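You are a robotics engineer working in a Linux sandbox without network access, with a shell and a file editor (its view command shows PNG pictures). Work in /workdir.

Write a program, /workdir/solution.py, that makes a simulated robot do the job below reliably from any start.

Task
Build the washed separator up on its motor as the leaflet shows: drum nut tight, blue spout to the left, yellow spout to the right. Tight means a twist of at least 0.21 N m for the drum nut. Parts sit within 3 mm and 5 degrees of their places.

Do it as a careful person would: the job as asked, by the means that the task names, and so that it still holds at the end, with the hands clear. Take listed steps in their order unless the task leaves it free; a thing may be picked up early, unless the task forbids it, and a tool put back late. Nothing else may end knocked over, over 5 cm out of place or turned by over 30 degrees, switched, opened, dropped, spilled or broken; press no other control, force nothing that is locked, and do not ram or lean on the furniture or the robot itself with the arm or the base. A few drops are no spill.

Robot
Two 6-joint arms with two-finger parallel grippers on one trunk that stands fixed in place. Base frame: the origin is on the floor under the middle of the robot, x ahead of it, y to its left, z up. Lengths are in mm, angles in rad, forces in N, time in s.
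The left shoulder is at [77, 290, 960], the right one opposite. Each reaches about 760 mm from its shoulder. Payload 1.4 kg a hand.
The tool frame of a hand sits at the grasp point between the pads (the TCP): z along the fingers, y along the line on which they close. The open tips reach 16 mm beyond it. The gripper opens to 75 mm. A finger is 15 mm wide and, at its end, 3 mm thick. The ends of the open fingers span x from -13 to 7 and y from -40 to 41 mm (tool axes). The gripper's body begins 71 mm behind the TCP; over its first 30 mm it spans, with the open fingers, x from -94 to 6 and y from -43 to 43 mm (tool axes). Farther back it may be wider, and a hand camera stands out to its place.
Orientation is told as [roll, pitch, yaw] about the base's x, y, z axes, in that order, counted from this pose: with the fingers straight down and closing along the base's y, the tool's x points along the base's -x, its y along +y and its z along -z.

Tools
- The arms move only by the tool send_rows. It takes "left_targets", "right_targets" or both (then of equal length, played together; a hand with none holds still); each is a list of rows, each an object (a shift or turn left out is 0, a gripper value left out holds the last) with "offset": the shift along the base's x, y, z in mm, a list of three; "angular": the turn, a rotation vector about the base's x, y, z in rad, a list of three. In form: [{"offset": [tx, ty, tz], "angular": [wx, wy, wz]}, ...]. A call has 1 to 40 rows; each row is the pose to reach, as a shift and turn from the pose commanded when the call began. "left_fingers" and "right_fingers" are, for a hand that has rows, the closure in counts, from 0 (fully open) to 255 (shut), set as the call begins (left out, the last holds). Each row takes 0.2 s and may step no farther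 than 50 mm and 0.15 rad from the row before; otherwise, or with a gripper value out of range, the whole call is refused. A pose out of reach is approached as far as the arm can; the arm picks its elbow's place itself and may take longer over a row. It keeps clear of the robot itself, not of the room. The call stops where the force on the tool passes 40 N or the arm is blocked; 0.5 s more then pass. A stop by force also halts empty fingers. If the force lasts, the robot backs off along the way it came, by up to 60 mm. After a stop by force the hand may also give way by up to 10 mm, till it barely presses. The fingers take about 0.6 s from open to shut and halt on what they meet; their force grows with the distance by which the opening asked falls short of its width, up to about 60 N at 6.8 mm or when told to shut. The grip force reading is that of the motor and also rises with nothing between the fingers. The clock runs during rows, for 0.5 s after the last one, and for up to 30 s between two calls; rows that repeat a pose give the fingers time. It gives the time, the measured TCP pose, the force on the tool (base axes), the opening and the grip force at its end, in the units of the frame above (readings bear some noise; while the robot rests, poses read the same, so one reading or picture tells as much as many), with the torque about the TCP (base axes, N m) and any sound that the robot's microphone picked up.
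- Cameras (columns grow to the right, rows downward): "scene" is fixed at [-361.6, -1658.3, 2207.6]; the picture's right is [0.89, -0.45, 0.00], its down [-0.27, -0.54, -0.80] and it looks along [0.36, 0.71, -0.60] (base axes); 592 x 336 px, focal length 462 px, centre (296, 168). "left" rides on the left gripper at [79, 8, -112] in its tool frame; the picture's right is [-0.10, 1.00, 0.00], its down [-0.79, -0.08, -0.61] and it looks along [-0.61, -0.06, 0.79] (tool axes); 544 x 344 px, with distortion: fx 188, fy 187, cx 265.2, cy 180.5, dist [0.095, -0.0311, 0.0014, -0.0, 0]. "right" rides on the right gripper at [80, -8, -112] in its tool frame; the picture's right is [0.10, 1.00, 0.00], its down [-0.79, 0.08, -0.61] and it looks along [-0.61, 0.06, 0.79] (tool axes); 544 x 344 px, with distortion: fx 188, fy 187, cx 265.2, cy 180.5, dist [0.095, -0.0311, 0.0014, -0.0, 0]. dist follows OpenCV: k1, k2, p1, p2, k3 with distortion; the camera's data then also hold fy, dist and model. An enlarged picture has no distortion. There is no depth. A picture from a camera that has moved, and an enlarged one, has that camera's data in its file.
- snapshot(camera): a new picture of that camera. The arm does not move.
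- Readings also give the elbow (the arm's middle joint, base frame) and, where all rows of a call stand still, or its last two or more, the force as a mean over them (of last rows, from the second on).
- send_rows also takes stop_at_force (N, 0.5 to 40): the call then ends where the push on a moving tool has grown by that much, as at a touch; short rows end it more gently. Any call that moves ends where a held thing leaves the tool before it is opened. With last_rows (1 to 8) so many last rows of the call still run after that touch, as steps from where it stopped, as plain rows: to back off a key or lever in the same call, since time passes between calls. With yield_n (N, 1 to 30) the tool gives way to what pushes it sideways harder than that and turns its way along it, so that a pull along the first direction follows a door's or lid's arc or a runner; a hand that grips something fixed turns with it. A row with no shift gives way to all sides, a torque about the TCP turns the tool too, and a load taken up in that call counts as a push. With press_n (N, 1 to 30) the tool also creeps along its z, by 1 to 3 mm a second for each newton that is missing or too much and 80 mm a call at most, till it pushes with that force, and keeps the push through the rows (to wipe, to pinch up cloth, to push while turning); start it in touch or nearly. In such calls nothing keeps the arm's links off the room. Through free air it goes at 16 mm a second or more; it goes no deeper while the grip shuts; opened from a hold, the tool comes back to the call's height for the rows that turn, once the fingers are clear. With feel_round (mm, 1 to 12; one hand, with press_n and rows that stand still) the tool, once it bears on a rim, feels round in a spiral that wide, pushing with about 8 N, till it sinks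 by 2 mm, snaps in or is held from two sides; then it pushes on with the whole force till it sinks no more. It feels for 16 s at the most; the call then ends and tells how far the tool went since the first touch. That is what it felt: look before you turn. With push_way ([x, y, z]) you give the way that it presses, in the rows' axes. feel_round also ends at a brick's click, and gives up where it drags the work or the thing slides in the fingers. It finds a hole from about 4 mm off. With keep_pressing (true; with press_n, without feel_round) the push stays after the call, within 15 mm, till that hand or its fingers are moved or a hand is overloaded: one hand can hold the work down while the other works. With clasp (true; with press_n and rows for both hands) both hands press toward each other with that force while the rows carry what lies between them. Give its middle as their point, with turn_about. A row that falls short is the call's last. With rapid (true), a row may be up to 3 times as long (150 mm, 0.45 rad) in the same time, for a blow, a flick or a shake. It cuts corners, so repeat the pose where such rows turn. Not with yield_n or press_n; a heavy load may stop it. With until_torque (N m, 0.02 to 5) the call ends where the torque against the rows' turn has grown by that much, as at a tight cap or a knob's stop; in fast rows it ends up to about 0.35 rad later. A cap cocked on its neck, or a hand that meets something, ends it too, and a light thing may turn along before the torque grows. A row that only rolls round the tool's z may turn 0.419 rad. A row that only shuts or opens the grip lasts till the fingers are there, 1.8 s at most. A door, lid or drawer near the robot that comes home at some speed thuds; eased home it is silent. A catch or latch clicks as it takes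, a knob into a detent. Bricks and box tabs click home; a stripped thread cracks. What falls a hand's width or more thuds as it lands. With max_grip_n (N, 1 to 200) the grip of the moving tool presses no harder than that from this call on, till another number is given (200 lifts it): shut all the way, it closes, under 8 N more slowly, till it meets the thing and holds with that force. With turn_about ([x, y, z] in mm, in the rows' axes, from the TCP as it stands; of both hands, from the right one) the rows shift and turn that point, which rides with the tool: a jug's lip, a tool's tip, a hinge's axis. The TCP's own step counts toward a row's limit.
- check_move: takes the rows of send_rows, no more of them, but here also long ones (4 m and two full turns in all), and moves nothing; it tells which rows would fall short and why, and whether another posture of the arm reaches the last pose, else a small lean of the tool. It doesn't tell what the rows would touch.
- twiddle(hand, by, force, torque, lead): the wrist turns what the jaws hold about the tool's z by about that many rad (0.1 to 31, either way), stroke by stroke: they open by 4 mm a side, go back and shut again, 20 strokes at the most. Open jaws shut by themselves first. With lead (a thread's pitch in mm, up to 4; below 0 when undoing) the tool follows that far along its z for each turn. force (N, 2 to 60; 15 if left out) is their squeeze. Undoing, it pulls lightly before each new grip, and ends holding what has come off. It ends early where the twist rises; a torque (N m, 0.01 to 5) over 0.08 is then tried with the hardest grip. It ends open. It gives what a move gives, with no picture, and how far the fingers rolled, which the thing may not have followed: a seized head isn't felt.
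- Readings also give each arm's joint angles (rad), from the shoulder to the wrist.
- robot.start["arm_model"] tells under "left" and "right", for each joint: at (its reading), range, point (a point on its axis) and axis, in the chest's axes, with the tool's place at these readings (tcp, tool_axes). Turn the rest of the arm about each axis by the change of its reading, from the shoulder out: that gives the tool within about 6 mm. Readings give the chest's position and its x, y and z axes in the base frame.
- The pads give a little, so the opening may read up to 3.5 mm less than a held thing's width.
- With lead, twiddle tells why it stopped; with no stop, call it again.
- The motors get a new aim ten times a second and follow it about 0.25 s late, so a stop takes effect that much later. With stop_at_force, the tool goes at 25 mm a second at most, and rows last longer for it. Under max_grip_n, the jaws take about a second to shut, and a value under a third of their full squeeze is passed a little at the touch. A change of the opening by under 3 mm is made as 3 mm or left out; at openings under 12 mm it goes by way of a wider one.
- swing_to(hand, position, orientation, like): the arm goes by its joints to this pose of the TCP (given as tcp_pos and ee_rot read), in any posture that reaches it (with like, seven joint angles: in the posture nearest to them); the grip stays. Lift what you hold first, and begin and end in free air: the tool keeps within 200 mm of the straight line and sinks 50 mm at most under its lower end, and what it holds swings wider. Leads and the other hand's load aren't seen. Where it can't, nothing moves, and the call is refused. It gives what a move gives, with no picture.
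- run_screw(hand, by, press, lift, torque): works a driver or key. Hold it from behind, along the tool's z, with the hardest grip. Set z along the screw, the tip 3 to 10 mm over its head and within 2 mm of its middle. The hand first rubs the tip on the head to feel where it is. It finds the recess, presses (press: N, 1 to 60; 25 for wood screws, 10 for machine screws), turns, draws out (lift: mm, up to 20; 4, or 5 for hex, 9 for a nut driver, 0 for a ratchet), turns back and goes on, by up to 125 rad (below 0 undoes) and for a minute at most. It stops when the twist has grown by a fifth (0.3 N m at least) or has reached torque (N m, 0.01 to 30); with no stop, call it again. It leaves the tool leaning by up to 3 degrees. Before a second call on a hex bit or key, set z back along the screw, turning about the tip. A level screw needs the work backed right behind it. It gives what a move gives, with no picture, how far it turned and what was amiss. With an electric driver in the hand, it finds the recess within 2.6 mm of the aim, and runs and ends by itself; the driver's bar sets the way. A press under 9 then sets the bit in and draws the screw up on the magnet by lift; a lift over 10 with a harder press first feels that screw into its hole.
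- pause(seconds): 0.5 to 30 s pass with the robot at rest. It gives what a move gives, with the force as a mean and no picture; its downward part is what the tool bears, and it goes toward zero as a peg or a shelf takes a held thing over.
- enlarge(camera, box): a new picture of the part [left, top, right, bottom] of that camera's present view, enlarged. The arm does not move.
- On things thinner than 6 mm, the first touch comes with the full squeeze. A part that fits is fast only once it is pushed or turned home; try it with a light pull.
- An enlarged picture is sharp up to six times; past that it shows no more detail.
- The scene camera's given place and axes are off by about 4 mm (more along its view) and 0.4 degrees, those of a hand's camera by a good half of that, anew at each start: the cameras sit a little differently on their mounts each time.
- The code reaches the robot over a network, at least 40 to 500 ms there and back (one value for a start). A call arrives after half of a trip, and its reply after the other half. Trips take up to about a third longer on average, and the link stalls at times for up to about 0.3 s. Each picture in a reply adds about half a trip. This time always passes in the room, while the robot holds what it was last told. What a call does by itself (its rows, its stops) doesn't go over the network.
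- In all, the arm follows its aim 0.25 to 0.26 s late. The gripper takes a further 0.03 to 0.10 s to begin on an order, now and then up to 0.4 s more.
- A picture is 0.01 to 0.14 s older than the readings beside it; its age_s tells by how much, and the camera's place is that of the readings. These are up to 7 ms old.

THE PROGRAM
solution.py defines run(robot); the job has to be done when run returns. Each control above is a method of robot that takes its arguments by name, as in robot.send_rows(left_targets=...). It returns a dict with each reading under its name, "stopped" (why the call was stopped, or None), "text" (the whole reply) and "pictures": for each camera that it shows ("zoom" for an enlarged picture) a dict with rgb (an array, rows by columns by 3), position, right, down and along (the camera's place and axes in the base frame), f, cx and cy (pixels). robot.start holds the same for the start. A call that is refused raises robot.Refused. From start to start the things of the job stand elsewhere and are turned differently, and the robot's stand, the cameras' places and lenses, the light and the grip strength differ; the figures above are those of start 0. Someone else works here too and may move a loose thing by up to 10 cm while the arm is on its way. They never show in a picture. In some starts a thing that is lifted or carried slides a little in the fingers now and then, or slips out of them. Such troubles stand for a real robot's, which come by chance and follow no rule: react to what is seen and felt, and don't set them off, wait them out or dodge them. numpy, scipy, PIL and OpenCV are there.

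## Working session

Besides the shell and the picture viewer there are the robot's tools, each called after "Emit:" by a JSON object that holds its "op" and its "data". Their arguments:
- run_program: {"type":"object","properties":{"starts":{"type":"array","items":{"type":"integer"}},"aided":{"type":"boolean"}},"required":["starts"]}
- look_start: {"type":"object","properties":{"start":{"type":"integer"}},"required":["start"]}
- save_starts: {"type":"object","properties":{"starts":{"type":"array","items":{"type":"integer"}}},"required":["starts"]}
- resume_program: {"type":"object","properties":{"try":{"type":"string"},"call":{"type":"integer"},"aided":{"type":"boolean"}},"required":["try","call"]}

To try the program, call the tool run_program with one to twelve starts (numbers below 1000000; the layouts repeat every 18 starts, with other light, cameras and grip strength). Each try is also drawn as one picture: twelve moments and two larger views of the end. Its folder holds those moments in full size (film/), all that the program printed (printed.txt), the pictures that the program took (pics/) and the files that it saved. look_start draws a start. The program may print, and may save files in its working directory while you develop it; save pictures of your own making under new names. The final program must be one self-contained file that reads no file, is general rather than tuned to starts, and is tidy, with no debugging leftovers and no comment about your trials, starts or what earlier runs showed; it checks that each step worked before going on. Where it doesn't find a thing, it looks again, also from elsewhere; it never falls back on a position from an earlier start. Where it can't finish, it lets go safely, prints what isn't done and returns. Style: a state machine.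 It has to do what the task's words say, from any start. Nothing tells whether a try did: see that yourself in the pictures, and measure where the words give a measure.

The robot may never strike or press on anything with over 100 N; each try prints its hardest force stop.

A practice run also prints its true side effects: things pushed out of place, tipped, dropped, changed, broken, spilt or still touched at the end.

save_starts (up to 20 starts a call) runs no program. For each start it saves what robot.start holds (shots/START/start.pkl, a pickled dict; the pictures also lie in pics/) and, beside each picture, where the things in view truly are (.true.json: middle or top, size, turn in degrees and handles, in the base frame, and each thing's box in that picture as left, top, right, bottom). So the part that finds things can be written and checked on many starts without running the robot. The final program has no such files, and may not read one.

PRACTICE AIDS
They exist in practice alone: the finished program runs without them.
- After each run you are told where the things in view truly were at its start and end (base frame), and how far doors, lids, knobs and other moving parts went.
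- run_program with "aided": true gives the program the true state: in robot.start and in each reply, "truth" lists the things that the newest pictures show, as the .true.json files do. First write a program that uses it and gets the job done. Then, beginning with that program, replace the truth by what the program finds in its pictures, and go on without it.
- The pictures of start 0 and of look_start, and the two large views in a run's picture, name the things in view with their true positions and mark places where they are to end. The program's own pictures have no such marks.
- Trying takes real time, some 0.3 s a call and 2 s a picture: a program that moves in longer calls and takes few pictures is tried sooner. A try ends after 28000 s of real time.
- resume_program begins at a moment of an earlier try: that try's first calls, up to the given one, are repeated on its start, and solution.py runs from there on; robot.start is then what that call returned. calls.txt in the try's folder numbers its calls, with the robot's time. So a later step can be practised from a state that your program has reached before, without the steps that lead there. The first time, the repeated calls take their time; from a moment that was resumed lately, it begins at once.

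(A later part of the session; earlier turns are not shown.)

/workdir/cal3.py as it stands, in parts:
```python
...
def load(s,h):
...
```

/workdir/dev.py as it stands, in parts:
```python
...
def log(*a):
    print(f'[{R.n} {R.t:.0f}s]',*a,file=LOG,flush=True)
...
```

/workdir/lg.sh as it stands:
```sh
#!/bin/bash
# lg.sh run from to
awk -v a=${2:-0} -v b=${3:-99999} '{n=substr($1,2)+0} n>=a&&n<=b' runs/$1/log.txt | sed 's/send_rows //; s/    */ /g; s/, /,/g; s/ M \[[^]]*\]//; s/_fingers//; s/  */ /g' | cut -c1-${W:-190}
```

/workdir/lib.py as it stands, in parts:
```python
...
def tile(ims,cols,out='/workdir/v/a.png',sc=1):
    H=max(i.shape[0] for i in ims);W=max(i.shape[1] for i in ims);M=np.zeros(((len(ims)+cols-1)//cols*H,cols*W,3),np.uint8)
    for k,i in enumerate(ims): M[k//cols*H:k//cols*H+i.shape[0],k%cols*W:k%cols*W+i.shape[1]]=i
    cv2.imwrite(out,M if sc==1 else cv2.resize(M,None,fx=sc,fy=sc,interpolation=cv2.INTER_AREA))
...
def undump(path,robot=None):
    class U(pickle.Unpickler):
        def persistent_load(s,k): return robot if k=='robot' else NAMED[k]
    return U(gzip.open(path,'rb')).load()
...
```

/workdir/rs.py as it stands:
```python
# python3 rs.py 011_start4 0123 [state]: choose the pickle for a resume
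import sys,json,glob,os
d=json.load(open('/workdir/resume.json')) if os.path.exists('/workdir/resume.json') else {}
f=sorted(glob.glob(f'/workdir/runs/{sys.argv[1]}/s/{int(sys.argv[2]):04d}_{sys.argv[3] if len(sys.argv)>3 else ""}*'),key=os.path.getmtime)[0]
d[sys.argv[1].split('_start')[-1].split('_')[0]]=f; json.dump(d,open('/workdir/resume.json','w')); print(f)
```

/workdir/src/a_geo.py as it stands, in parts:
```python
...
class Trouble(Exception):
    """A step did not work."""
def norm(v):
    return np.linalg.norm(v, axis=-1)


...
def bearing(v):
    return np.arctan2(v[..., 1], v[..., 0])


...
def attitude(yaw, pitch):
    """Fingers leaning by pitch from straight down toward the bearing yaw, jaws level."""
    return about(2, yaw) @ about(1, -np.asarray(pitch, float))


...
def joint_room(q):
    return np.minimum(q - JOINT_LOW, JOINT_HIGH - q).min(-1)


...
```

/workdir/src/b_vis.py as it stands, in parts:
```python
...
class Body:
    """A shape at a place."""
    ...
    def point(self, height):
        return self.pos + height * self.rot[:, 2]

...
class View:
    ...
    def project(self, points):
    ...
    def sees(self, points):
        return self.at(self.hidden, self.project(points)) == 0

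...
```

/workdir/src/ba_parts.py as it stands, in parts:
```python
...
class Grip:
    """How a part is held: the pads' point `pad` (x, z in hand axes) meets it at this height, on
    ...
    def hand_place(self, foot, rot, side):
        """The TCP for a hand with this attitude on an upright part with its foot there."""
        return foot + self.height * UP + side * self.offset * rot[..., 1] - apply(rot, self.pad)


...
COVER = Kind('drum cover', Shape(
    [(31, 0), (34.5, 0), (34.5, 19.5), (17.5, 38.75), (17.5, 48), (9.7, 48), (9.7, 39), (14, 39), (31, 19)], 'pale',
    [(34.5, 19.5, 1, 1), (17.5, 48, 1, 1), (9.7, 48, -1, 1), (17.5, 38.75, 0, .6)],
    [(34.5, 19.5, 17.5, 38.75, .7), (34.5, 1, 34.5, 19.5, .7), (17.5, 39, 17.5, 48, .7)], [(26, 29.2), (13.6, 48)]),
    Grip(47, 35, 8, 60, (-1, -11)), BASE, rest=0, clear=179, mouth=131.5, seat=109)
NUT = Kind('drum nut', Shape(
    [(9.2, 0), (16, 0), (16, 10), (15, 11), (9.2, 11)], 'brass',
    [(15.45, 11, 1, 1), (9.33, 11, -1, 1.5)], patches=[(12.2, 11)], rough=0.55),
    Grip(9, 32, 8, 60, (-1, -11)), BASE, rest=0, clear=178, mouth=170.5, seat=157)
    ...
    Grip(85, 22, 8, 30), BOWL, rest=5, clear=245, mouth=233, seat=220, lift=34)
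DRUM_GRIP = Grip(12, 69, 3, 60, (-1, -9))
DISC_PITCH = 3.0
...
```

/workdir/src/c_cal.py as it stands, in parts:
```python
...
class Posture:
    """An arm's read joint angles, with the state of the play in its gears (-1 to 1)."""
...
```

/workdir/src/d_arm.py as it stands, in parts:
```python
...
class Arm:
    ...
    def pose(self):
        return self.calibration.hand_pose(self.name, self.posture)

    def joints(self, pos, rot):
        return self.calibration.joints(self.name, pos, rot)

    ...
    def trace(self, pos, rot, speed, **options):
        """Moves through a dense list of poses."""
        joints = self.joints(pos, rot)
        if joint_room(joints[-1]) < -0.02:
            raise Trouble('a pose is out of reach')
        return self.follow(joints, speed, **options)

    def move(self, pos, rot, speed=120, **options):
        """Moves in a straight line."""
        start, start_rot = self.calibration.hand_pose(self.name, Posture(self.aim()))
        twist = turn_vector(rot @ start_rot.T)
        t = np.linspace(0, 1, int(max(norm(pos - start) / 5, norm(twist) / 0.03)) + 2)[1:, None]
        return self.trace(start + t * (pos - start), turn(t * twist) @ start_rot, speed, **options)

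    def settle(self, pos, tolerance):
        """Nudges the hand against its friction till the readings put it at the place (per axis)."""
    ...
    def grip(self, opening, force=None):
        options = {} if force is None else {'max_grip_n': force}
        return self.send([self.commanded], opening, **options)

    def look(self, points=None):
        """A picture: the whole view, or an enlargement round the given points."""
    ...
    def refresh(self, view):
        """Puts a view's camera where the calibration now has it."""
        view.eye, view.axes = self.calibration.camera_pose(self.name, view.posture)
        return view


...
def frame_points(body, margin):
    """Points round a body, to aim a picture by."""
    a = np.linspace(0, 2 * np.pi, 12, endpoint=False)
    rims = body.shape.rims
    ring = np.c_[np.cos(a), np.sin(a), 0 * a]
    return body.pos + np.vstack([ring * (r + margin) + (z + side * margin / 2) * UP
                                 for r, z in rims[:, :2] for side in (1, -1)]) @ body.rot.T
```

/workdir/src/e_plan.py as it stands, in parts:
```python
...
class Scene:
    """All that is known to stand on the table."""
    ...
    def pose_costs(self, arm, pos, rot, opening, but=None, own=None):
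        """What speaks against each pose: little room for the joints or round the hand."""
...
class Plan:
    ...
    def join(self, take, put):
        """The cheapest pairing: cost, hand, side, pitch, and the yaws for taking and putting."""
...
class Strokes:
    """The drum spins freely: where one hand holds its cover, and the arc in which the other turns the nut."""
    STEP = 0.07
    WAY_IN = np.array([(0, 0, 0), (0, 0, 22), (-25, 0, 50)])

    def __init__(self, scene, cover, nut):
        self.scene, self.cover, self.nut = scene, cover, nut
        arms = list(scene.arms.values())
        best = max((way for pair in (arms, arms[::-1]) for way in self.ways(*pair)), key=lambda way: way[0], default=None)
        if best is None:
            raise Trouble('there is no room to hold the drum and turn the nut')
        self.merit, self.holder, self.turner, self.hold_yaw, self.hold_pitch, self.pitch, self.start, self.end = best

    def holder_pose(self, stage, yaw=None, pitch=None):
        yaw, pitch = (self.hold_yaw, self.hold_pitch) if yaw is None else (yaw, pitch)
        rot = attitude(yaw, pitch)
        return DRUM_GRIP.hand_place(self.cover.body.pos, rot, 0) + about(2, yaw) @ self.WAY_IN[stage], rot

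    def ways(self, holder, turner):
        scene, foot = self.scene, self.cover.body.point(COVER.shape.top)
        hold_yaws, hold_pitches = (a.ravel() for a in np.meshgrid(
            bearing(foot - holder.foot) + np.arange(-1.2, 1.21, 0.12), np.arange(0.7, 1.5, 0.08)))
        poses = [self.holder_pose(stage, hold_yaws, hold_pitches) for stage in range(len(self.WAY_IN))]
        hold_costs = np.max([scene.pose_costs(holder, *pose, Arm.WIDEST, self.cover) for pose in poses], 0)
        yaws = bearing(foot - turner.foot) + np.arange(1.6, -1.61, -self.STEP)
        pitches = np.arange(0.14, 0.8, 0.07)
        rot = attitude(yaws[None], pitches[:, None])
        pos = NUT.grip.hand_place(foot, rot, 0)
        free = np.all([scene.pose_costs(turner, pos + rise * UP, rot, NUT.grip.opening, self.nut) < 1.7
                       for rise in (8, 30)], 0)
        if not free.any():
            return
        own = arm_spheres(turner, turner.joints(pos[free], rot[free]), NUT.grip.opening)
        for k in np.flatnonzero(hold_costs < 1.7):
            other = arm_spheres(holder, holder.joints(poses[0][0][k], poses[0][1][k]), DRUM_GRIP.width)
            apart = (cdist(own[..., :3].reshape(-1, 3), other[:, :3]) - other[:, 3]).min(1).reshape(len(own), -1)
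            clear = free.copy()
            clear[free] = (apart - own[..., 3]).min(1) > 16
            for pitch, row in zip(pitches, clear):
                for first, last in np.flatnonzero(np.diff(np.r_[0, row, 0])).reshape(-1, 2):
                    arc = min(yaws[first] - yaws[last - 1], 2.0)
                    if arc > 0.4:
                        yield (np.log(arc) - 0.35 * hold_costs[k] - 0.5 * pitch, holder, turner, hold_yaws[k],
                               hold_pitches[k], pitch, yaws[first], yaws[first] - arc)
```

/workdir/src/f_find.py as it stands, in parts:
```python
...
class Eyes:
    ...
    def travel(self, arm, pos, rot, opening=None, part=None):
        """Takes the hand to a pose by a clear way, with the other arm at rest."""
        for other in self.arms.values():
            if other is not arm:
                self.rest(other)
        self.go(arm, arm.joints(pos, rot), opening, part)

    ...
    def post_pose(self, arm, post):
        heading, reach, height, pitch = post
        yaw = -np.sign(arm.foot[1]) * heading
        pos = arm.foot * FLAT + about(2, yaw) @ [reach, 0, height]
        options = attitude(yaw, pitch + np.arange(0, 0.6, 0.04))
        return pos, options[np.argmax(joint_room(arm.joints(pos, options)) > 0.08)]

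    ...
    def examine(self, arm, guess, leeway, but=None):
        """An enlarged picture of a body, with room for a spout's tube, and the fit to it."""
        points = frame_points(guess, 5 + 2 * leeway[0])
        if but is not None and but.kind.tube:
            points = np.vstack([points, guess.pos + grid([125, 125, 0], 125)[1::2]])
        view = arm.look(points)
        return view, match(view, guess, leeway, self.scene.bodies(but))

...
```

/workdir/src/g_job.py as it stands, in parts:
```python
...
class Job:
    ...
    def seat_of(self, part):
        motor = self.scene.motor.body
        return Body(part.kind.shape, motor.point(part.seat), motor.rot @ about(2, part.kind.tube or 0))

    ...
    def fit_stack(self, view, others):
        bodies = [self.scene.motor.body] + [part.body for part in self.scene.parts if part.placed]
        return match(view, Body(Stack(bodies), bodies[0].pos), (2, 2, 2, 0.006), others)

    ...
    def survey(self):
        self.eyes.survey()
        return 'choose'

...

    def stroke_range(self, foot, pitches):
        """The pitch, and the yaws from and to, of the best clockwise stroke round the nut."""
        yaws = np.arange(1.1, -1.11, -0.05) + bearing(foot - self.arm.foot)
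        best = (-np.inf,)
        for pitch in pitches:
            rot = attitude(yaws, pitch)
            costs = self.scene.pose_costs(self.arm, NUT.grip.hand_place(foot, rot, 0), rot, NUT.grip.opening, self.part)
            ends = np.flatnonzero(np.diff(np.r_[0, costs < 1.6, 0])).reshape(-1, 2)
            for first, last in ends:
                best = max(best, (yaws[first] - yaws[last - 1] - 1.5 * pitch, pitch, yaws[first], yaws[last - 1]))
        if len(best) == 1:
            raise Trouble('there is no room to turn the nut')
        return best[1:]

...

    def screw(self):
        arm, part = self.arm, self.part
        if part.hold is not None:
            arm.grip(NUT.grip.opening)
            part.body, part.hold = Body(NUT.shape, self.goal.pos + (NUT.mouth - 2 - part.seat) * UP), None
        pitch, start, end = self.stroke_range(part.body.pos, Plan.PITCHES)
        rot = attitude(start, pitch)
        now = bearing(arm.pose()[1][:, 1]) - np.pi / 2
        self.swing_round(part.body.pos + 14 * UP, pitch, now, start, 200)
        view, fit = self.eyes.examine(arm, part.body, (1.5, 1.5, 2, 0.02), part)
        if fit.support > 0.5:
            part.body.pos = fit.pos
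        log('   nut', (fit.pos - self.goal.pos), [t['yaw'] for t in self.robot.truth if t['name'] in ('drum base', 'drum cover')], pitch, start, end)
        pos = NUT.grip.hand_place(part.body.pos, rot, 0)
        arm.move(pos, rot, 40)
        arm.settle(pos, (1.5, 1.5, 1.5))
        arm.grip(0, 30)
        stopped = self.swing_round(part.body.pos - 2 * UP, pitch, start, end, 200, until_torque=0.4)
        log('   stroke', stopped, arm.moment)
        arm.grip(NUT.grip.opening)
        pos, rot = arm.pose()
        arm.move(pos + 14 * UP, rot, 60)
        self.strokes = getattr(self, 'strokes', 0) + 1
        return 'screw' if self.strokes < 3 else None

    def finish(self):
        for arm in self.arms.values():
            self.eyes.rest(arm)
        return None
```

```bash
cd /workdir && ls runs && ls runs/015_start4 runs/015_start4/s runs/015_start4/film && ./lg.sh 015_start4 320 400 | tail -70 && cat p2.py && cat resume.json
```

```text
002_start7
003_start7
004_start7
005_start25
005_start7
005_start8
006_start35
006_start5
006_start7
006_start8
007_start7
008_start5
008_start7
008_start8
009_start4
009_start7
010_start0
010_start4
010_start5
010_start7
011_start4
011_start7
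012_start7
013_start4
014_start4
015_start4
runs/015_start4:
calls.txt
film
film.png
log.txt
pics
printed.txt
s
solution.py
v

runs/015_start4/film:
00_0s.png
01_25s.png
02_55s.png
03_77s.png
04_101s.png
05_127s.png
06_171s.png
07_215s.png
08_269s.png
09_334s.png
10_439s.png
11_536s.png

runs/015_start4/s:
0324_approach_nut.pkl
0328_grasp_nut.pkl
0332_carry_nut.pkl
0333_align_nut.pkl
0334_insert_nut.pkl
0343_screw_nut.pkl
0355_screw_nut.pkl
0364_screw_nut.pkl
0374_None_nut.pkl
[324 0s] resumed /workdir/runs/014_start4/s/0324_choose_cover.pkl
[324 0s] == choose drum cover believed [ 544.6 -200.2 838.6] true [545.0,-199.0,863.0] z[839.0,887.0] tilt 0 yaw -173.0
[324 0s] plan drum nut right 0 (-53,20) (15,20) 0.9 
[324 0s] == approach drum nut 
[325 450s] r 16 {'right': 92} -> [328.4,-459.0,809.5] F [-0.1,0.0,-0.5] open 47.7 0.0 
[326 450s] fit NUT sup 0.95 col 1.00 n 247 at [ 328.1 -453.2 728.7] d [ 0.3 -1.2 -1.4] tilt [ 0. -0.5] sd [0.56 0.63 0.92]
[327 452s] r 5 -> [328.6,-459.5,768.1] F [0.3,0.4,0.9] open 47.7 0.1 
[328 452s] fit NUT sup 0.95 col 1.00 n 308 at [ 327.9 -453.4 728.8] d [-0.2 -0.2 0. ] tilt [-0.1 -0.3] sd [0.5 0.55 0.61]
[328 452s] == grasp drum nut 
[329 454s] r 5 -> [328.5,-459.2,751.0] F [0.1,0.2,0.7] open 47.7 0.0 
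[330 455s] r 2 -> [325.0,-456.3,748.9] F [0.0,-0.3,2.5] open 47.7 0.1 
[331 457s] r 1 {'max_grip_n': 60,'right': 255} -> [324.8,-456.3,748.7] F [-0.3,0.7,0.4] open 30.3 53.7 
[332 459s] r 5 -> [325.8,-455.2,773.1] F [-0.3,0.3,-2.3] open 30.3 53.2 
[332 459s] == carry drum nut 
[333 463s] r 17 -> [542.2,-196.6,935.8] F [2.0,-0.5,0.1] open 30.3 53.7 
[333 463s] == align drum nut 
[334 463s] fit NUT sup 0.90 col 1.00 n 118 at [ 541.4 -199.6 916.1] d [-1. -0.7 0.6] tilt [1.3 0.3] sd [1.55 0.57 1.15]
[334 463s] fit STACK sup 0.80 col 0.67 n 465 at [ 544.8 -201.8 729.5] d [ 0.2 -1.5 -0.7] tilt [0.4 0.7] sd [0.2 0.15 0.12]
[334 463s] == insert drum nut 
[335 465s] r 4 -> [545.0,-195.8,925.5] F [1.0,0.7,-0.6] open 30.3 53.3 
[336 466s] r 2 -> [547.4,-196.4,929.2] F [-2.2,0.0,-0.5] open 30.3 53.8 
[337 467s] r 3 -> [547.4,-196.4,929.4] F [-0.8,0.1,-0.2] open 30.3 53.8 
[338 468s] r 2 -> [546.7,-197.2,924.3] F [0.5,-0.1,0.4] open 30.3 53.9 
[339 470s] r 2 -> [546.5,-197.4,924.4] F [-0.3,0.4,-0.5] open 30.3 53.8 
[340 471s] r 2 -> [547.6,-197.4,927.4] F [-1.1,-0.8,-1.3] open 30.3 54.2 
[341 472s] r 2 -> [547.1,-198.8,925.2] F [-0.1,1.2,-0.4] open 30.3 53.8 
[341 472s] at mouth [ 0.01 -0.59 -0.79]
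[342 473s] r 5 -> [547.3,-199.2,915.5] F [0.9,0.7,1.7] open 30.3 54.4 
[343 477s] r 15 -> [547.4,-200.4,914.8] F [-2.0,-0.3,-0.9] open 30.3 53.6 
[343 477s] nut on [ 0.3 -2.28 0.87] [ 546.22 -201.82 894.86]
[343 477s] == screw drum nut 
[344 478s] r 1 {'right': 92} -> [549.6,-200.2,915.5] F [0.1,0.2,0.7] open 48.3 0.0 
[345 482s] r 13 -> [550.5,-201.8,933.9] F [-0.5,0.9,0.0] open 48.3 0.0 
[346 482s] fit NUT sup 0.85 col 1.00 n 297 at [ 546.4 -201.2 896.3] d [ 0.3 -1.5 -1.7] tilt [0.1 0.6] sd [0.18 0.77 0.66]
[346 482s] nut [ 0.33 -1.5 9.78] [-134.0,-173.0] 0.28 1.3036462795861783 -0.8963537204138237
[347 484s] r 4 -> [548.8,-202.4,916.3] F [1.0,0.0,0.3] open 48.3 0.0 
[348 485s] r 2 -> [549.8,-201.5,918.7] F [-1.2,0.0,-0.1] open 48.3 0.1 
[349 486s] r 2 -> [548.4,-200.7,916.3] F [0.3,0.1,1.7] open 48.3 0.1 
[350 487s] r 2 -> [548.3,-200.3,916.2] F [0.7,-1.1,0.3] open 48.3 0.1 
[351 488s] r 2 -> [548.0,-199.4,916.0] F [1.0,-0.6,-0.4] open 48.3 0.0 
[352 490s] r 1 {'max_grip_n': 30,'right': 255} -> [547.8,-200.2,917.6] F [2.0,0.3,2.1] open 30.3 26.3 
[353 495s] r 22 {'until_torque': 0.4} -> [542.4,-194.3,916.8] F [-0.3,-0.6,-0.7] open 30.3 26.6 
[353 495s] stroke None [-0.01 0.03 -0.01]
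[354 496s] r 1 {'right': 92} -> [544.7,-194.1,917.2] F [1.4,0.5,0.6] open 48.3 0.1 
[355 498s] r 4 -> [544.6,-192.3,934.5] F [-1.9,-0.8,-0.9] open 48.3 0.1 
[355 498s] == screw drum nut 
[356 503s] r 22 -> [548.5,-198.0,932.5] F [-0.9,-0.2,-0.6] open 48.3 0.1 
[357 503s] fit NUT sup 0.87 col 1.00 n 302 at [ 546.5 -201.2 896.2] d [ 0.1 0. -0.1] tilt [0.3 0.7] sd [0.19 0.74 0.65]
[357 503s] nut [ 0.43 -1.47 9.67] [135.0,95.0] 0.28 1.3005510069242012 -0.8994489930758007
[358 505s] r 4 -> [547.7,-197.4,916.9] F [-0.1,-0.6,-0.5] open 48.3 0.1 
[359 506s] r 2 -> [547.4,-198.5,916.3] F [1.7,0.4,0.0] open 48.3 0.0 
[360 507s] r 2 -> [547.7,-200.9,916.4] F [0.6,-0.1,-1.0] open 48.3 0.1 
[361 509s] r 1 {'max_grip_n': 30,'right': 255} -> [547.7,-200.1,917.1] F [-0.9,-0.1,-0.2] open 30.9 26.7 
[362 514s] r 22 {'until_torque': 0.4} -> [544.2,-197.2,916.4] F [-2.7,-1.5,0.6] open 30.9 26.5 
[362 514s] stroke None [ 0.02 -0.08 0.01]
[363 515s] r 1 {'right': 92} -> [544.1,-196.0,916.7] F [-1.1,-0.5,-0.7] open 47.7 0.1 
[364 516s] r 4 -> [543.4,-198.9,930.5] F [0.8,-0.3,-0.5] open 47.7 0.0 
[364 516s] == screw drum nut 
[365 522s] r 22 -> [549.1,-202.4,933.3] F [-0.2,0.0,-0.7] open 47.7 0.0 
[366 522s] fit NUT sup 0.86 col 1.00 n 296 at [ 546.7 -201.6 896.3] d [ 0.2 -0.4 0.1] tilt [0.2 0.7] sd [0.19 0.76 0.66]
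[366 522s] nut [ 0.61 -1.91 9.8 ] [29.0,-11.0] 0.28 1.3005646014131038 -0.8994353985868981
[367 523s] r 4 -> [548.7,-203.0,916.8] F [1.0,0.0,0.0] open 47.7 0.2 
[368 524s] r 2 -> [548.7,-201.2,917.2] F [-0.4,-1.2,-0.3] open 47.7 0.0 
[369 526s] r 2 -> [549.1,-200.3,918.3] F [-0.9,-0.2,0.0] open 47.7 0.0 
[370 527s] r 2 -> [549.0,-198.8,917.7] F [0.3,0.5,-0.6] open 47.7 0.0 
[371 528s] r 1 {'max_grip_n': 30,'right': 255} -> [547.8,-198.3,919.0] F [0.4,0.5,1.0] open 30.9 26.1 
[372 533s] r 22 {'until_torque': 0.4} -> [543.3,-194.8,918.6] F [-1.5,-1.5,-0.3] open 30.9 26.1 
[372 533s] stroke None [-0.03 -0.05 0.06]
[373 534s] r 1 {'right': 92} -> [543.4,-194.5,917.5] F [0.3,-0.4,-0.9] open 48.0 0.1 
[374 536s] r 4 -> [543.3,-192.3,932.7] F [-0.8,0.2,-0.6] open 48.0 0.0 
exec(open('/workdir/lib.py').read())
for d in sys.argv[1:]:
    e=undump(f'runs/{d}/s/survey.pkl'); sc=e.scene; m=sc.motor.body
    for a in sc.arms.values(): a.posture=Posture(a.joints(*e.post_pose(a,e.REST))); a.commanded=a.posture.q
    for p,q in zip(sc.parts,Scene(None,None).parts): p.seat=q.seat
    for p in sc.parts[:11]: p.body=Body(p.kind.shape,m.point(p.seat))
    t=time.time(); s=Strokes(sc,sc.parts[9],sc.parts[10]); b=lambda a:bearing(m.pos-a.foot)/DEG
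    print(d,m.pos,'holder',s.holder.name,'bearing %.0f yaw %.0f pitch %.0f'%(b(s.holder),s.hold_yaw/DEG,s.hold_pitch/DEG),'turner bearing %.0f pitch %.0f from %.0f to %.0f merit %.2f'%(b(s.turner),s.pitch/DEG,s.start/DEG,s.end/DEG,s.merit),'%.1fs'%(time.time()-t), s.holder.joints(*s.holder_pose(0)))
{"7": "/workdir/runs/011_start7/s/0091_align_base.pkl", "4": "/workdir/runs/014_start4/s/0324_choose_cover.pkl"}
```

View /workdir/start0/pics/000_scene.png

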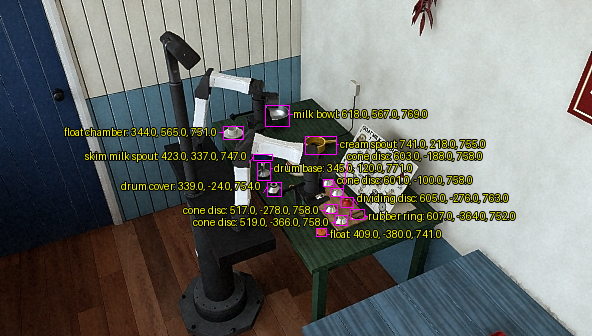

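```bash
cd /workdir && cat > p3.py <<'EOF'
exec(open('/workdir/lib.py').read())
for d in sys.argv[1:]:
    e=undump(f'runs/{d}/s/survey.pkl'); sc=e.scene; m=sc.motor.body
    for a in sc.arms.values(): a.posture=Posture(a.joints(*e.post_pose(a,e.REST))); a.commanded=a.posture.q
    for p,q in zip(sc.parts,Scene(None,None).parts): p.seat=q.seat
    for p in sc.parts[:11]: p.body=Body(p.kind.shape,m.point(p.seat))
    cover,nut=sc.parts[9],sc.parts[10]
    print(d,m.pos)
    for arm in sc.arms.values():
        b=bearing(m.pos-arm.foot); print(arm.name,'bearing',round(b/DEG),'dist',round(norm((m.pos-arm.foot)*FLAT)))
        ys=np.arange(-80,81,10)*DEG
        print(' hold      '+' '.join('%4d'%round((b+y)/DEG) for y in ys))
        for p in np.arange(65,96,5)*DEG:
            rot=attitude(b+ys,p); pos=DRUM_GRIP.hand_place(cover.body.pos,rot,0)
            c=sc.pose_costs(arm,pos,rot,75,cover); r=joint_room(arm.joints(pos,rot))
            print('  p%3d     '%round(p/DEG)+' '.join('%4.1f'%x if np.isfinite(x) else ('   J' if y<=.03 else '   C') for x,y in zip(c,r)))
        print(' turn')
        for p in np.arange(10,51,8)*DEG:
            rot=attitude(b+ys,p); pos=NUT.grip.hand_place(cover.body.point(48+6),rot,0)
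            c=sc.pose_costs(arm,pos,rot,48,nut); r=joint_room(arm.joints(pos,rot))
            print('  p%3d     '%round(p/DEG)+' '.join('%4.1f'%x if np.isfinite(x) else ('   J' if y<=.03 else '   C') for x,y in zip(c,r)))
EOF
python3 p3.py 010_start0 010_start4
```

```text
010_start0 [544.74 100.6  728.43]
left bearing -22 dist 524
 hold      -102  -92  -82  -72  -62  -52  -42  -32  -22  -12   -2    8   18   28   38   48   58
  p 65        J  0.0  0.0  0.0  0.0  0.0  0.5  0.0  0.0  0.0  0.0  0.0  0.0  0.0  0.0  0.5    J
  p 70        J  0.0  0.0  0.0  0.0  0.0  1.2  0.0  0.0  0.0  0.0  0.0  0.0  0.0  0.0  1.2    J
  p 75        J  0.3  0.0  0.5  0.5  0.5  0.5  0.0  0.0  0.0  0.0  0.0  0.0  0.0  0.5  0.6    J
  p 80        J  0.9  0.2  0.5  1.4  1.3  0.5  0.0  0.0  0.0  0.0  0.0  0.0  0.0  0.5  0.9    J
  p 85        J    J  1.0  0.5  1.5  1.4  0.6  0.8  0.8  0.7  0.5  0.4  0.4  0.4  0.7  1.6    J
  p 90        J    J  2.7  2.0  2.3  2.8  3.4    J    J    J  3.4  2.8  2.3  2.0  2.3    J    J
  p 95        J    J    J    J    J    J    J    J    J    J    J    J    J    J    J    J    J
 turn
  p 10        J    J    J    J    J    J    J    J    J    J    J    J    J    J    J    J    J
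  p 18        J    J    J    J    J    J    J    J    J    J    J    J    J    J    J    J    J
  p 26        J    J    J  0.6  0.0  0.0  0.0  0.0  0.0  0.0  0.0  0.0  0.0  0.5    J    J    J
  p 34        J    J  0.1  0.0  0.0  0.0  0.0  0.0  0.0  0.0  0.0  0.0  0.0  0.0  0.1    J    J
  p 42        J  1.1  0.0  0.0  0.0  0.0  0.0  0.0  0.0  0.0  0.0  0.0  0.0  0.0  0.0  0.8    J
  p 50        J  0.2  0.0  0.0  0.0  0.0  0.0  0.0  0.0  0.0  0.0  0.0  0.0  0.0  0.0  0.1    J
right bearing 40 dist 629
 hold       -40  -30  -20  -10    0   10   20   30   40   50   60   70   80   90  100  110  120
  p 65        J    J    J  0.0  0.0  0.0  0.0  0.0  0.0  0.5  0.0  0.0  0.0  0.0    J    J    J
  p 70        J    J    J  0.0  0.0  0.0  0.0  0.0  0.5  0.5  0.0  0.0  0.0  0.0    J    J    J
  p 75        J    J  0.2  0.0  0.0  0.0  0.0  0.0  0.5  0.5  0.5  0.5  0.5  0.5  0.6    J    J
  p 80        J    J  0.0  0.0  0.0  0.0  0.0  0.0  0.5  0.5  0.5  0.5  0.5  0.5  0.5    J    J
  p 85        J    J  0.5  0.4  0.4  0.4  0.4  0.4  0.5  0.5  0.5  1.0  1.3  1.1  1.2    J    J
  p 90        J    J    C    C    C    C    C    C    C    C    C    C    C    C    C    C    J
  p 95        J    J    C    C    C    C    C    C    C    C    C    C    C    C    C    J    J
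 turn
  p 10        J    J    J    J    J    J    J    J    J    J    J    J    J    J    J    J    J
  p 18        J    J    J    J    J    J    J    J    J    J    J    J    J    J    J    J    J
  p 26        J    J    J    J    J    J    J    J    J    J    J    J    J    J    J    J    J
  p 34        J    J    J    J    J    J    J    J    J    J    J    J    J    J    J    J    J
  p 42        J    J    J    J    J    J    J  0.8  0.6  0.8    J    J    J    J    J    J    J
  p 50        J    J    J    J    J  0.0  0.0  0.0  0.0  0.0  0.0  0.0    J    J    J    J    J
010_start4 [ 544.52 -200.3   729.78]
left bearing -46 dist 696
 hold      -126 -116 -106  -96  -86  -76  -66  -56  -46  -36  -26  -16   -6    4   14   24   34
  p 65        J    J    J    J    J  0.8  0.0  0.0  0.5  0.0  0.0  0.6    J    J    J    J    J
  p 70        J    J    J    J    J  1.9  0.8  0.5  1.2  0.0  0.0  0.0    J    J    J    J    J
  p 75        J    J    J    J    C    C    C  0.5  0.5  0.0  0.0  0.0  0.5    J    J    J    J
  p 80        J    J    J    J    C    C    C  0.5  0.5  0.5  0.0  0.0  0.0    J    J    J    J
  p 85        J    J    J    J    C    C    C  0.5  0.5  0.5  0.4  0.4  0.4    J    J    J    J
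  p 90        J    J    J    J    C    C    C    C    C    C    C    C    C    J    J    J    J
  p 95        J    J    J    J    C    C    C    C    C    C    C    C    C    J    J    J    J
 turn
  p 10        J    J    J    J    J    J    J    J    J    J    J    J    J    J    J    J    J
  p 18        J    J    J    J    J    J    J    J    J    J    J    J    J    J    J    J    J
  p 26        J    J    J    J    J    J    J    J    J    J    J    J    J    J    J    J    J
  p 34        J    J    J    J    J    J    J    J    J    J    J    J    J    J    J    J    J
  p 42        J    J    J    J    J    J    J    J    J    J    J    J    J    J    J    J    J
  p 50        J    J    J    J    J    J    J    J    J    J    J    J    J    J    J    J    J
right bearing 12 dist 495
 hold       -68  -58  -48  -38  -28  -18   -8    2   12   22   32   42   52   62   72   82   92
  p 65      0.7  0.0  0.5  0.0  0.0  0.0  0.0  0.0  0.0  0.0  0.0  0.5  0.0  0.0  0.0  0.0  0.5
  p 70        J  0.5  0.5  0.0  0.0  0.0  0.0  0.0  0.0  0.0  0.0  0.5  0.0  0.0  0.0  0.0  1.6
  p 75        J  0.7  0.5  0.5  0.0  0.0  0.0  0.0  0.0  0.0  0.0  0.5  0.5  0.5  1.2    C    J
  p 80        J  1.3  0.8  0.5  0.0  0.0  0.0  0.1  0.2  0.1  0.0  0.5  0.5  0.5    C    C    J
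  p 85        J    J  1.3  0.5  0.4  0.7  1.4  1.9    J  2.0  1.6  1.0  1.1  1.5    C    C    J
  p 90        J    J  3.0  2.4  3.3    J    J    J    J    J    J    J    J    C    C    J    J
  p 95        J    J    J    J    J    J    J    J    J    J    J    J    J    J    J    J    J
 turn
  p 10        J    J    J    J    J    J    J    J    J    J    J    J    J    J    J    J    J
  p 18      1.4  0.5  0.1  0.0  0.0  0.0  0.0  0.0  0.0  0.0  0.0  0.0  0.0  0.0  0.1  0.4  1.3
  p 26      1.0  0.0  0.0  0.0  0.0  0.0  0.0  0.0  0.0  0.0  0.0  0.0  0.0  0.0  0.0  0.0  0.9
  p 34      0.8  0.0  0.0  0.0  0.0  0.0  0.0  0.0  0.0  0.0  0.0  0.0  0.0  0.0  0.0  0.0  0.7
  p 42      0.8  0.0  0.0  0.0  0.0  0.0  0.0  0.0  0.0  0.0  0.0  0.0  0.0  0.0  0.0  0.0  0.6
  p 50      1.0  0.0  0.0  0.0  0.0  0.0  0.0  0.0  0.0  0.0  0.0  0.0  0.0  0.0  0.0  0.0  0.8
```

View /workdir/runs/015_start4/film.png

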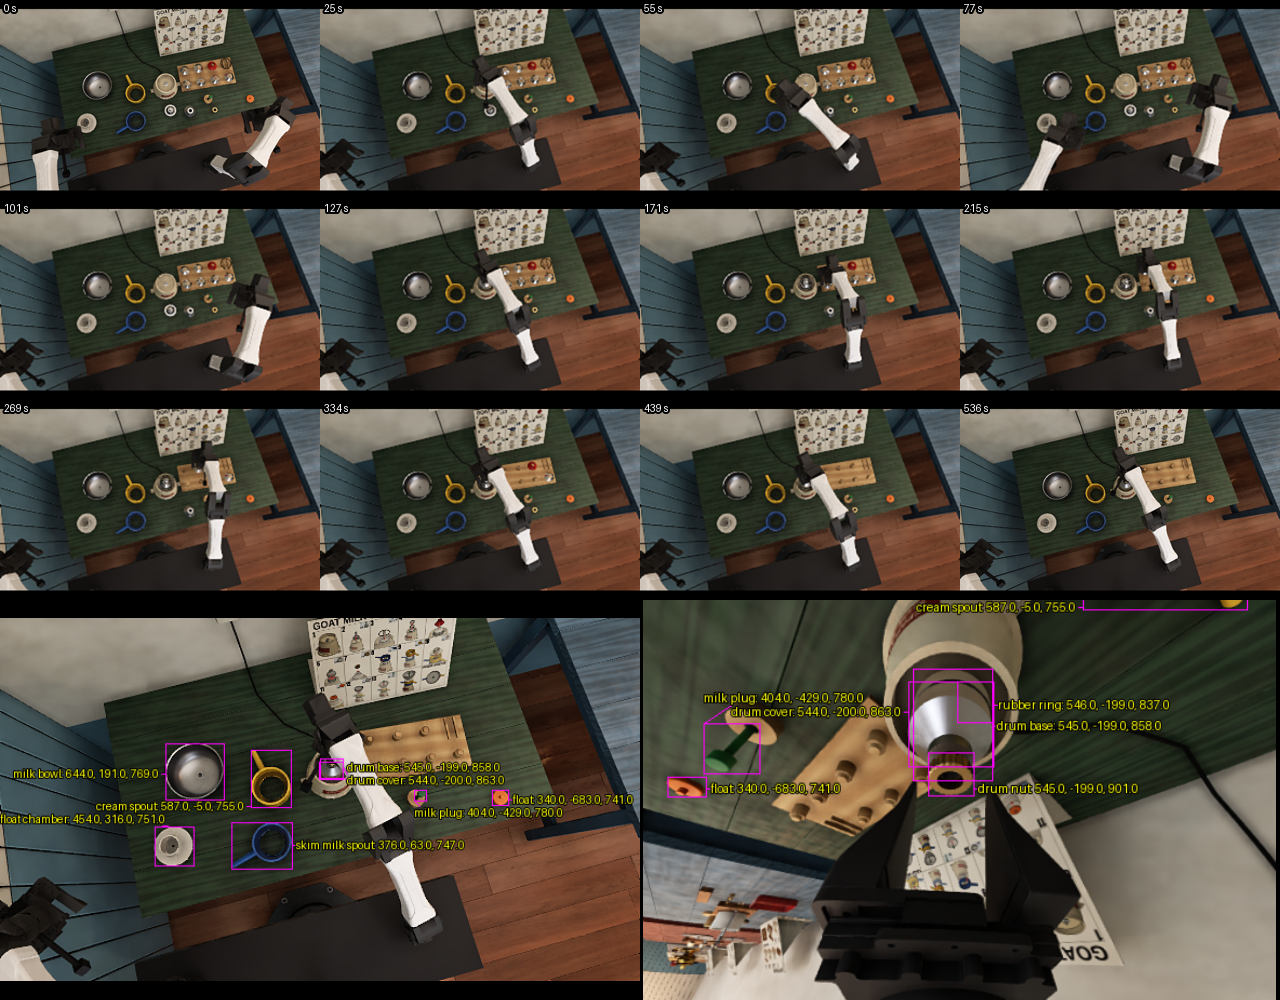

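```bash
cd /workdir && python3 - <<'EOF'
import json,glob
names={}
for f in glob.glob('shots/*/pics/*.true.json'):
    T=json.load(open(f))
    T=T if isinstance(T,list) else T.get('things',T)
    for t in T: names.setdefault(t['name'],[]).append((f,t))
for k,v in names.items(): print(k,len(v),{a:b for a,b in v[0][1].items() if a!='box'})
EOF
ls runs/015_start4/pics | head -3; ls runs/015_start4/pics | wc -l; ls runs/010_start0/v | head -80 | tr '\n' ' '
```

```text
drum base 54 {'name': 'drum base', 'centre': [431.0, 150.0, 771.0], 'size': [70.0, 70.0, 83.0], 'yaw': 164.0, 'tilt': 0, 'foot_top_z': [730.0, 813.0]}
rubber ring 54 {'name': 'rubber ring', 'centre': [590.0, -349.0, 752.0], 'size': [69.0, 69.0, 4.0], 'yaw': -81.0, 'tilt': 0, 'foot_top_z': [750.0, 754.0]}
cone disc 324 {'name': 'cone disc', 'centre': [463.0, -101.0, 758.0], 'size': [58.0, 58.0, 17.0], 'yaw': -81.0, 'tilt': 0, 'foot_top_z': [750.0, 767.0]}
dividing disc 54 {'name': 'dividing disc', 'centre': [577.0, -262.0, 763.0], 'size': [58.0, 58.0, 27.0], 'yaw': -81.0, 'tilt': 0, 'foot_top_z': [750.0, 777.0]}
drum cover 54 {'name': 'drum cover', 'centre': [380.0, 34.0, 754.0], 'size': [69.0, 69.0, 48.0], 'yaw': -64.0, 'tilt': 0, 'foot_top_z': [730.0, 778.0]}
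skim milk spout 54 {'name': 'skim milk spout', 'centre': [462.0, 285.0, 747.0], 'size': [194.0, 116.0, 34.0], 'yaw': -2.0, 'tilt': 0, 'foot_top_z': [730.0, 764.0]}
cream spout 54 {'name': 'cream spout', 'centre': [690.0, 302.0, 755.0], 'size': [195.0, 116.0, 50.0], 'yaw': 4.0, 'tilt': 0, 'foot_top_z': [730.0, 780.0]}
float chamber 54 {'name': 'float chamber', 'centre': [371.0, 526.0, 751.0], 'size': [116.0, 116.0, 43.0], 'yaw': -49.0, 'tilt': 0, 'foot_top_z': [730.0, 773.0]}
float 54 {'name': 'float', 'centre': [332.0, -364.0, 741.0], 'size': [47.0, 47.0, 22.0], 'yaw': 146.0, 'tilt': 0, 'foot_top_z': [730.0, 752.0]}
milk bowl 54 {'name': 'milk bowl', 'centre': [688.0, 488.0, 769.0], 'size': [166.0, 162.0, 78.0], 'yaw': 105.0, 'tilt': 0, 'foot_top_z': [730.0, 808.0]}
milk plug 54 {'name': 'milk plug', 'centre': [347.0, -245.0, 780.0], 'size': [22.0, 22.0, 90.0], 'yaw': -94.0, 'tilt': 0, 'foot_top_z': [735.0, 825.0]}
368_zoom.json
368_zoom.png
370_zoom.json
14
0002.jpg 0002.pkl 0003.jpg 0003.pkl 0006.jpg 0006.pkl 0007.jpg 0007.pkl 0009.jpg 0009.pkl 0010.jpg 0010.pkl 0012.jpg 0012.pkl 0015.jpg 0015.pkl 0016.jpg 0016.pkl 0019.jpg 0019.pkl 0021.jpg 0021.pkl 0023.jpg 0023.pkl 0025.jpg 0025.pkl 0028.jpg 0028.pkl 0030.jpg 0030.pkl 0032.jpg 0032.pkl 0034.jpg 0034.pkl 0037.jpg 0037.pkl 0038.jpg 0038.pkl 0039.jpg 0039.pkl 0040.jpg 0040.pkl 0041.jpg 0041.pkl 0042.jpg 0042.pkl 0043.jpg 0043.pkl 0044.jpg 0044.pkl 0045.jpg 0045.pkl 0046.jpg 0046.pkl 0047.jpg 0047.pkl 0048.jpg 0048.pkl 0049.jpg 0049.pkl 0050.jpg 0050.pkl 0051.jpg 0051.pkl 0052.jpg 0052.pkl 0053.jpg 0053.pkl 0054.jpg 0054.pkl 0055.jpg 0055.pkl 0057.jpg 0057.pkl 0058.jpg 0058.pkl 0059.jpg 0059.pkl 0060.jpg 0060.pkl 
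```

```bash
cd /workdir && cat > o1.py <<'EOF'
exec(open('/workdir/lib.py').read())
ims=[]
for d in sys.argv[1:]:
    e=undump(f'runs/{d}/s/survey.pkl'); sc=e.scene; m=sc.motor.body
    X,Y=np.meshgrid(np.arange(1000,250,-1.6),np.arange(500,-500,-1.6)+m.pos[1],indexing='ij')
    P=np.stack([X,Y,0*X+m.pos[2]],-1)
    best=[]
    for f in sorted(glob.glob(f'runs/{d}/v/*.pkl')):
        v,_=undump(f)
        if v.distortion is None: continue
        e.arms[v.hand].refresh(v)
        q=m.pos+np.array([[150,y,0] for y in (-200,-100,0,100,200)])
        best.append((v.sees(q).sum()-norm(v.eye-m.pos)/1000,v))
    v=max(best,key=lambda b:b[0])[1]
    px=v.project(P).astype(np.float32)
    im=cv2.remap(v.rgb[:,:,::-1].copy(),px,None,cv2.INTER_LINEAR)
    for dx in range(0,301,50):
        r=int((1000-m.pos[0]-dx)/1.6); cv2.line(im,(0,r),(30,r),(0,255,255),1); cv2.line(im,(305,r),(320,r),(0,255,255),1); cv2.putText(im,str(dx),(32,r+4),0,.4,(0,255,255),1)
    print(d,m.pos,bearing(m.rot[:,0])/DEG,v.eye); ims.append(im)
tile(ims,2)
EOF
python3 o1.py 010_start0 010_start4 010_start5 010_start7
```

```text
010_start0 [544.74 100.6  728.43] -2.0 [ 308.44  164.39 1098.89]
010_start4 [ 544.52 -200.3   729.78] -2.2500000000000004 [ 314.37 -171.6  1095.28]
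010_start5 [444.26 198.6  729.16] 1.75 [ 310.99  171.28 1096.01]
010_start7 [547.86 100.48 729.04] -1.0 [ 314.22  169.51 1103.11]
```

View /workdir/v/a.png

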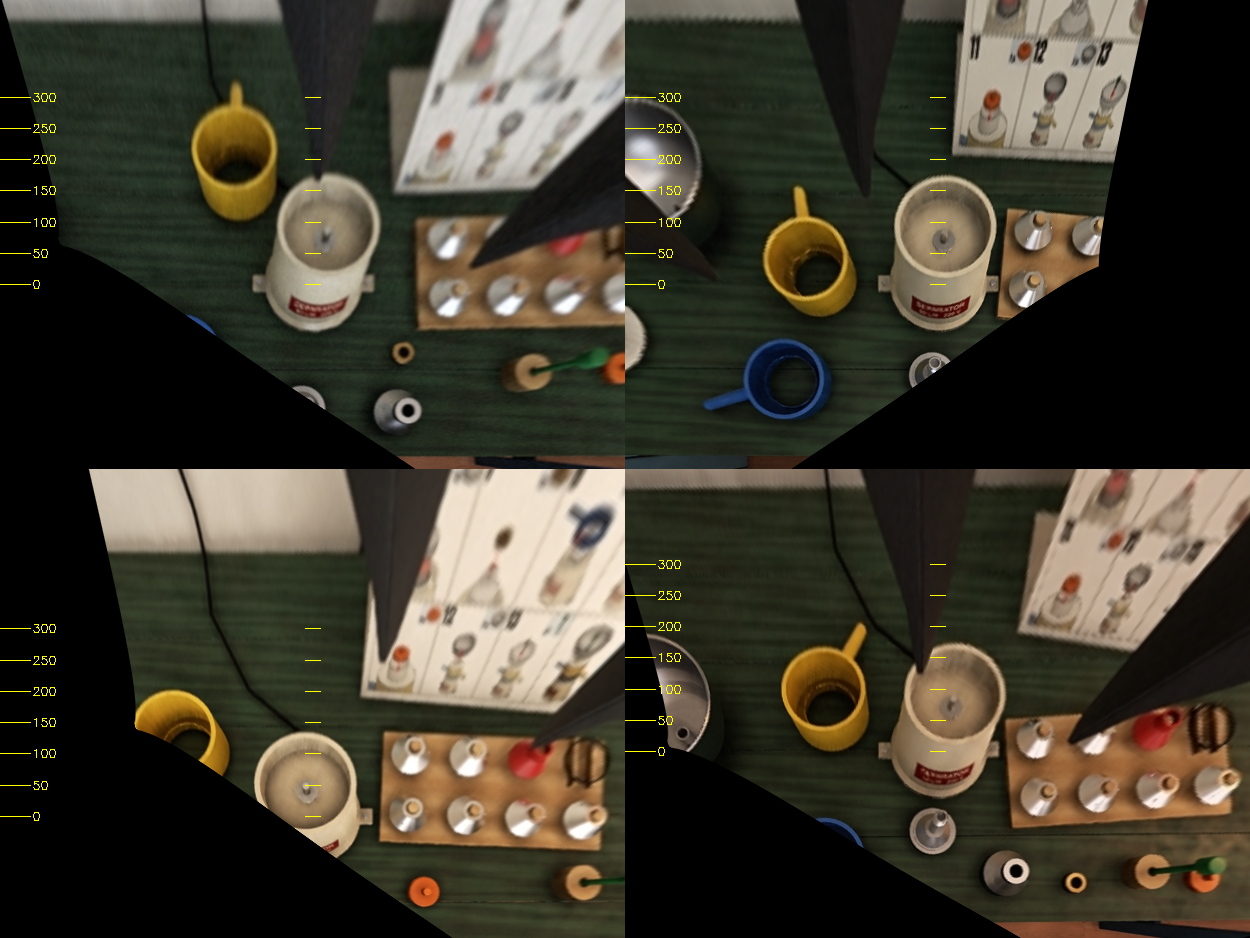

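```bash
cd /workdir && python3 - <<'EOF'
import re
s=open('src/e_plan.py').read()
s=s.replace("clear[free] = (apart - own[..., 3]).min(1) > 16","clear[free] = (apart - own[..., 3]).min(1) > self.APART")
s=s.replace("    STEP = 0.07\n","    STEP = 0.07\n    APART = 7.0\n")
s=s.replace("""    def ways(self, holder, turner):""","""    def turner_pose(self, yaw, lift=0.0):
        rot = attitude(yaw, self.pitch)
        return NUT.grip.hand_place(self.nut.body.point(lift), rot, 0), rot

    def ways(self, holder, turner):""")
open('src/e_plan.py','w').write(s)
s=open('src/ba_parts.py').read()
s=s.replace("DRUM_GRIP = Grip(12, 69, 3, 60, (-1, -9))","DRUM_GRIP = Grip(10, 69, 3, 40, (-1, -10))")
open('src/ba_parts.py','w').write(s)
s=open('src/g_job.py').read()
a=s.index("    def stroke_range("); b=s.index("    def finish(")
s=s[:a]+'''    def screw(self):
        arm, part = self.arm, self.part
        arm.grip(NUT.grip.opening)
        part.body, part.hold = Body(NUT.shape, self.goal.pos + 9 * UP), None
        pos, rot = arm.pose()
        arm.move(pos + 35 * UP, rot, 60)
        return 'hold_drum'

    def hold_drum(self):
        cover = next(part for part in self.scene.parts if part.kind is COVER)
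        self.strokes = strokes = Strokes(self.scene, cover, self.part)
        log('   strokes', strokes.holder.name, np.array([strokes.hold_yaw, strokes.hold_pitch, strokes.pitch, strokes.start, strokes.end]) / DEG)
        holder = strokes.holder
        self.eyes.travel(holder, *strokes.holder_pose(2), Arm.WIDEST)
        for stage in (1, 0):
            view = holder.look(np.vstack([frame_points(cover.body, 25), frame_points(self.part.body, 10)]))
            stack = self.fit_stack(view, [self.part.body])
            if stack.support < 0.5:
                raise Trouble('the drum does not look as it should')
            cover.body.pos = stack.point(cover.seat)
            pos, rot = strokes.holder_pose(stage)
            holder.move(pos, rot, 30)
            holder.settle(pos, (1.2, 1.2, 1.5))
        holder.grip(0, DRUM_GRIP.force)
        log('   held', holder.pose()[0] - pos)
        holder.move(holder.pose()[0] - 3 * UP, rot, 20)
        self.arm = strokes.turner
        self.eyes.go(self.arm, self.arm.joints(*strokes.turner_pose(strokes.start, 40)), NUT.grip.opening)
        self.arm.move(*strokes.turner_pose(strokes.start, 8), 50)
        self.turned = 0
        return 'turn_nut'

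    def turn_nut(self):
        arm, part, strokes = self.arm, self.part, self.strokes
        view, fit = self.eyes.examine(arm, part.body, (1.5, 1.5, 1.2, 0.02), part)
        if fit.support > 0.5:
            part.body.pos = fit.pos
        log('   nut', fit.pos - self.seat_of(part).pos, [(t['name'], t['yaw'], t['foot_top_z'][0], t['tilt']) for t in self.robot.truth if t['name'] in ('drum base', 'drum cover', 'drum nut')])
        pos, rot = strokes.turner_pose(strokes.start)
        arm.move(pos, rot, 40)
        arm.settle(pos, (2, 2, 1.5))
        arm.grip(0, 30)
        yaws = np.linspace(strokes.start, strokes.end, 50)
        stopped = arm.trace(*strokes.turner_pose(yaws, -1.5), 200, until_torque=0.3)
        log('   stroke', stopped, arm.moment, bearing(arm.pose()[1][:, 1]) / DEG - 90)
        arm.grip(NUT.grip.opening)
        now = bearing(arm.pose()[1][:, 1]) - np.pi / 2
        arm.trace(*strokes.turner_pose(np.linspace(now, strokes.start, 50), 2), 200)
        self.turned += 1
        return 'turn_nut' if self.turned < 4 else None

'''+s[b:]
open('src/g_job.py','w').write(s)
EOF
python3 p2.py 010_start0 010_start4 010_start5 010_start7; python3 rs.py 015_start4 343 screw; cat solution.py
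```

```text
010_start0 [544.74 100.6  728.43] holder right bearing 40 yaw 95 pitch 81 turner bearing -22 pitch 32 from 29 to -79 merit 0.18 0.9s [ 0.44  1.17  1.12 -0.31  1.19  0.37]
010_start4 [ 544.52 -200.3   729.78] holder left bearing -46 yaw -32 pitch 81 turner bearing 12 pitch 20 from 79 to -35 merit 0.51 0.4s [-0.88  1.13  1.27 -0.66  0.34  0.06]
010_start5 [444.26 198.6  729.16] holder right bearing 52 yaw 4 pitch 77 turner bearing -15 pitch 8 from 77 to -38 merit 0.62 1.6s [ 1.13  1.07  1.23 -0.23 -1.01 -0.41]
010_start7 [547.86 100.48 729.04] holder right bearing 39 yaw 46 pitch 81 turner bearing -22 pitch 28 from 25 to -83 merit 0.15 0.6s [ 0.61  0.94  1.69 -0.84  0.22  0.07]
/workdir/runs/015_start4/s/0343_screw_nut.pkl
exec(open('/workdir/dev.py').read())
def run(robot):
    r,job=start_job(robot); drive(r,job)
```

Emit:
{"op": "resume_program", "data": {"try": "015_start4", "call": 343, "aided": true}}

```text
start 4: the program ran to its end; ended at 503 s after 15 calls; force stops 0; side effects: gs seal is still touched; gs cover is still touched; picture: runs/016_start4/film.png
truly, at the start (base frame, mm): drum base middle [396.0, -190.0, 771.0], turned -134.0 degrees; rubber ring middle [591.0, -606.0, 752.0], turned -95.0 degrees; cone disc middle [527.0, -335.0, 758.0], turned -95.0 degrees; cone disc middle [519.0, -422.0, 758.0], turned -95.0 degrees; cone disc middle [511.0, -510.0, 758.0], turned -95.0 degrees; cone disc middle [504.0, -597.0, 758.0], turned -95.0 degrees; cone disc middle [615.0, -342.0, 758.0], turned -95.0 degrees; cone disc middle [607.0, -430.0, 758.0], turned -95.0 degrees; dividing disc middle [599.0, -518.0, 763.0], turned -95.0 degrees; drum cover middle [360.0, -301.0, 754.0], turned 171.0 degrees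; skim milk spout middle [376.0, 63.0, 747.0], turned 106.0 degrees; cream spout middle [587.0, -5.0, 755.0], turned 13.0 degrees; float chamber middle [454.0, 316.0, 751.0], turned -12.0 degrees; float middle [340.0, -683.0, 741.0], turned 143.0 degrees; milk bowl middle [644.0, 191.0, 769.0], turned -81.0 degrees; milk plug middle [404.0, -429.0, 780.0], turned -122.0 degrees
truly, at the end (base frame, mm): drum base middle [544.0, -199.0, 859.0], turned -134.0 degrees; rubber ring middle [545.0, -200.0, 837.0], turned -62.0 degrees; drum cover middle [543.0, -199.0, 864.0], turned -173.0 degrees; skim milk spout middle [376.0, 63.0, 747.0], turned 106.0 degrees; cream spout middle [587.0, -5.0, 755.0], turned 13.0 degrees; float chamber middle [454.0, 316.0, 751.0], turned -12.0 degrees; float middle [340.0, -683.0, 741.0], turned 143.0 degrees; milk bowl middle [644.0, 191.0, 769.0], turned -81.0 degrees; milk plug middle [404.0, -429.0, 780.0], turned -122.0 degrees; drum nut middle [544.0, -198.0, 902.0], turned 26.0 degrees; plug stand middle [404.0, -429.0, 742.0], turned -122.0 degrees; drying board middle [559.0, -470.0, 750.0], turned -95.0 degrees; leaflet middle [838.0, -435.0, 863.0], turned -92.0 degrees
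Trouble in state hold_drum: a pose is out of reach
ended in None drum nut 358 calls
```

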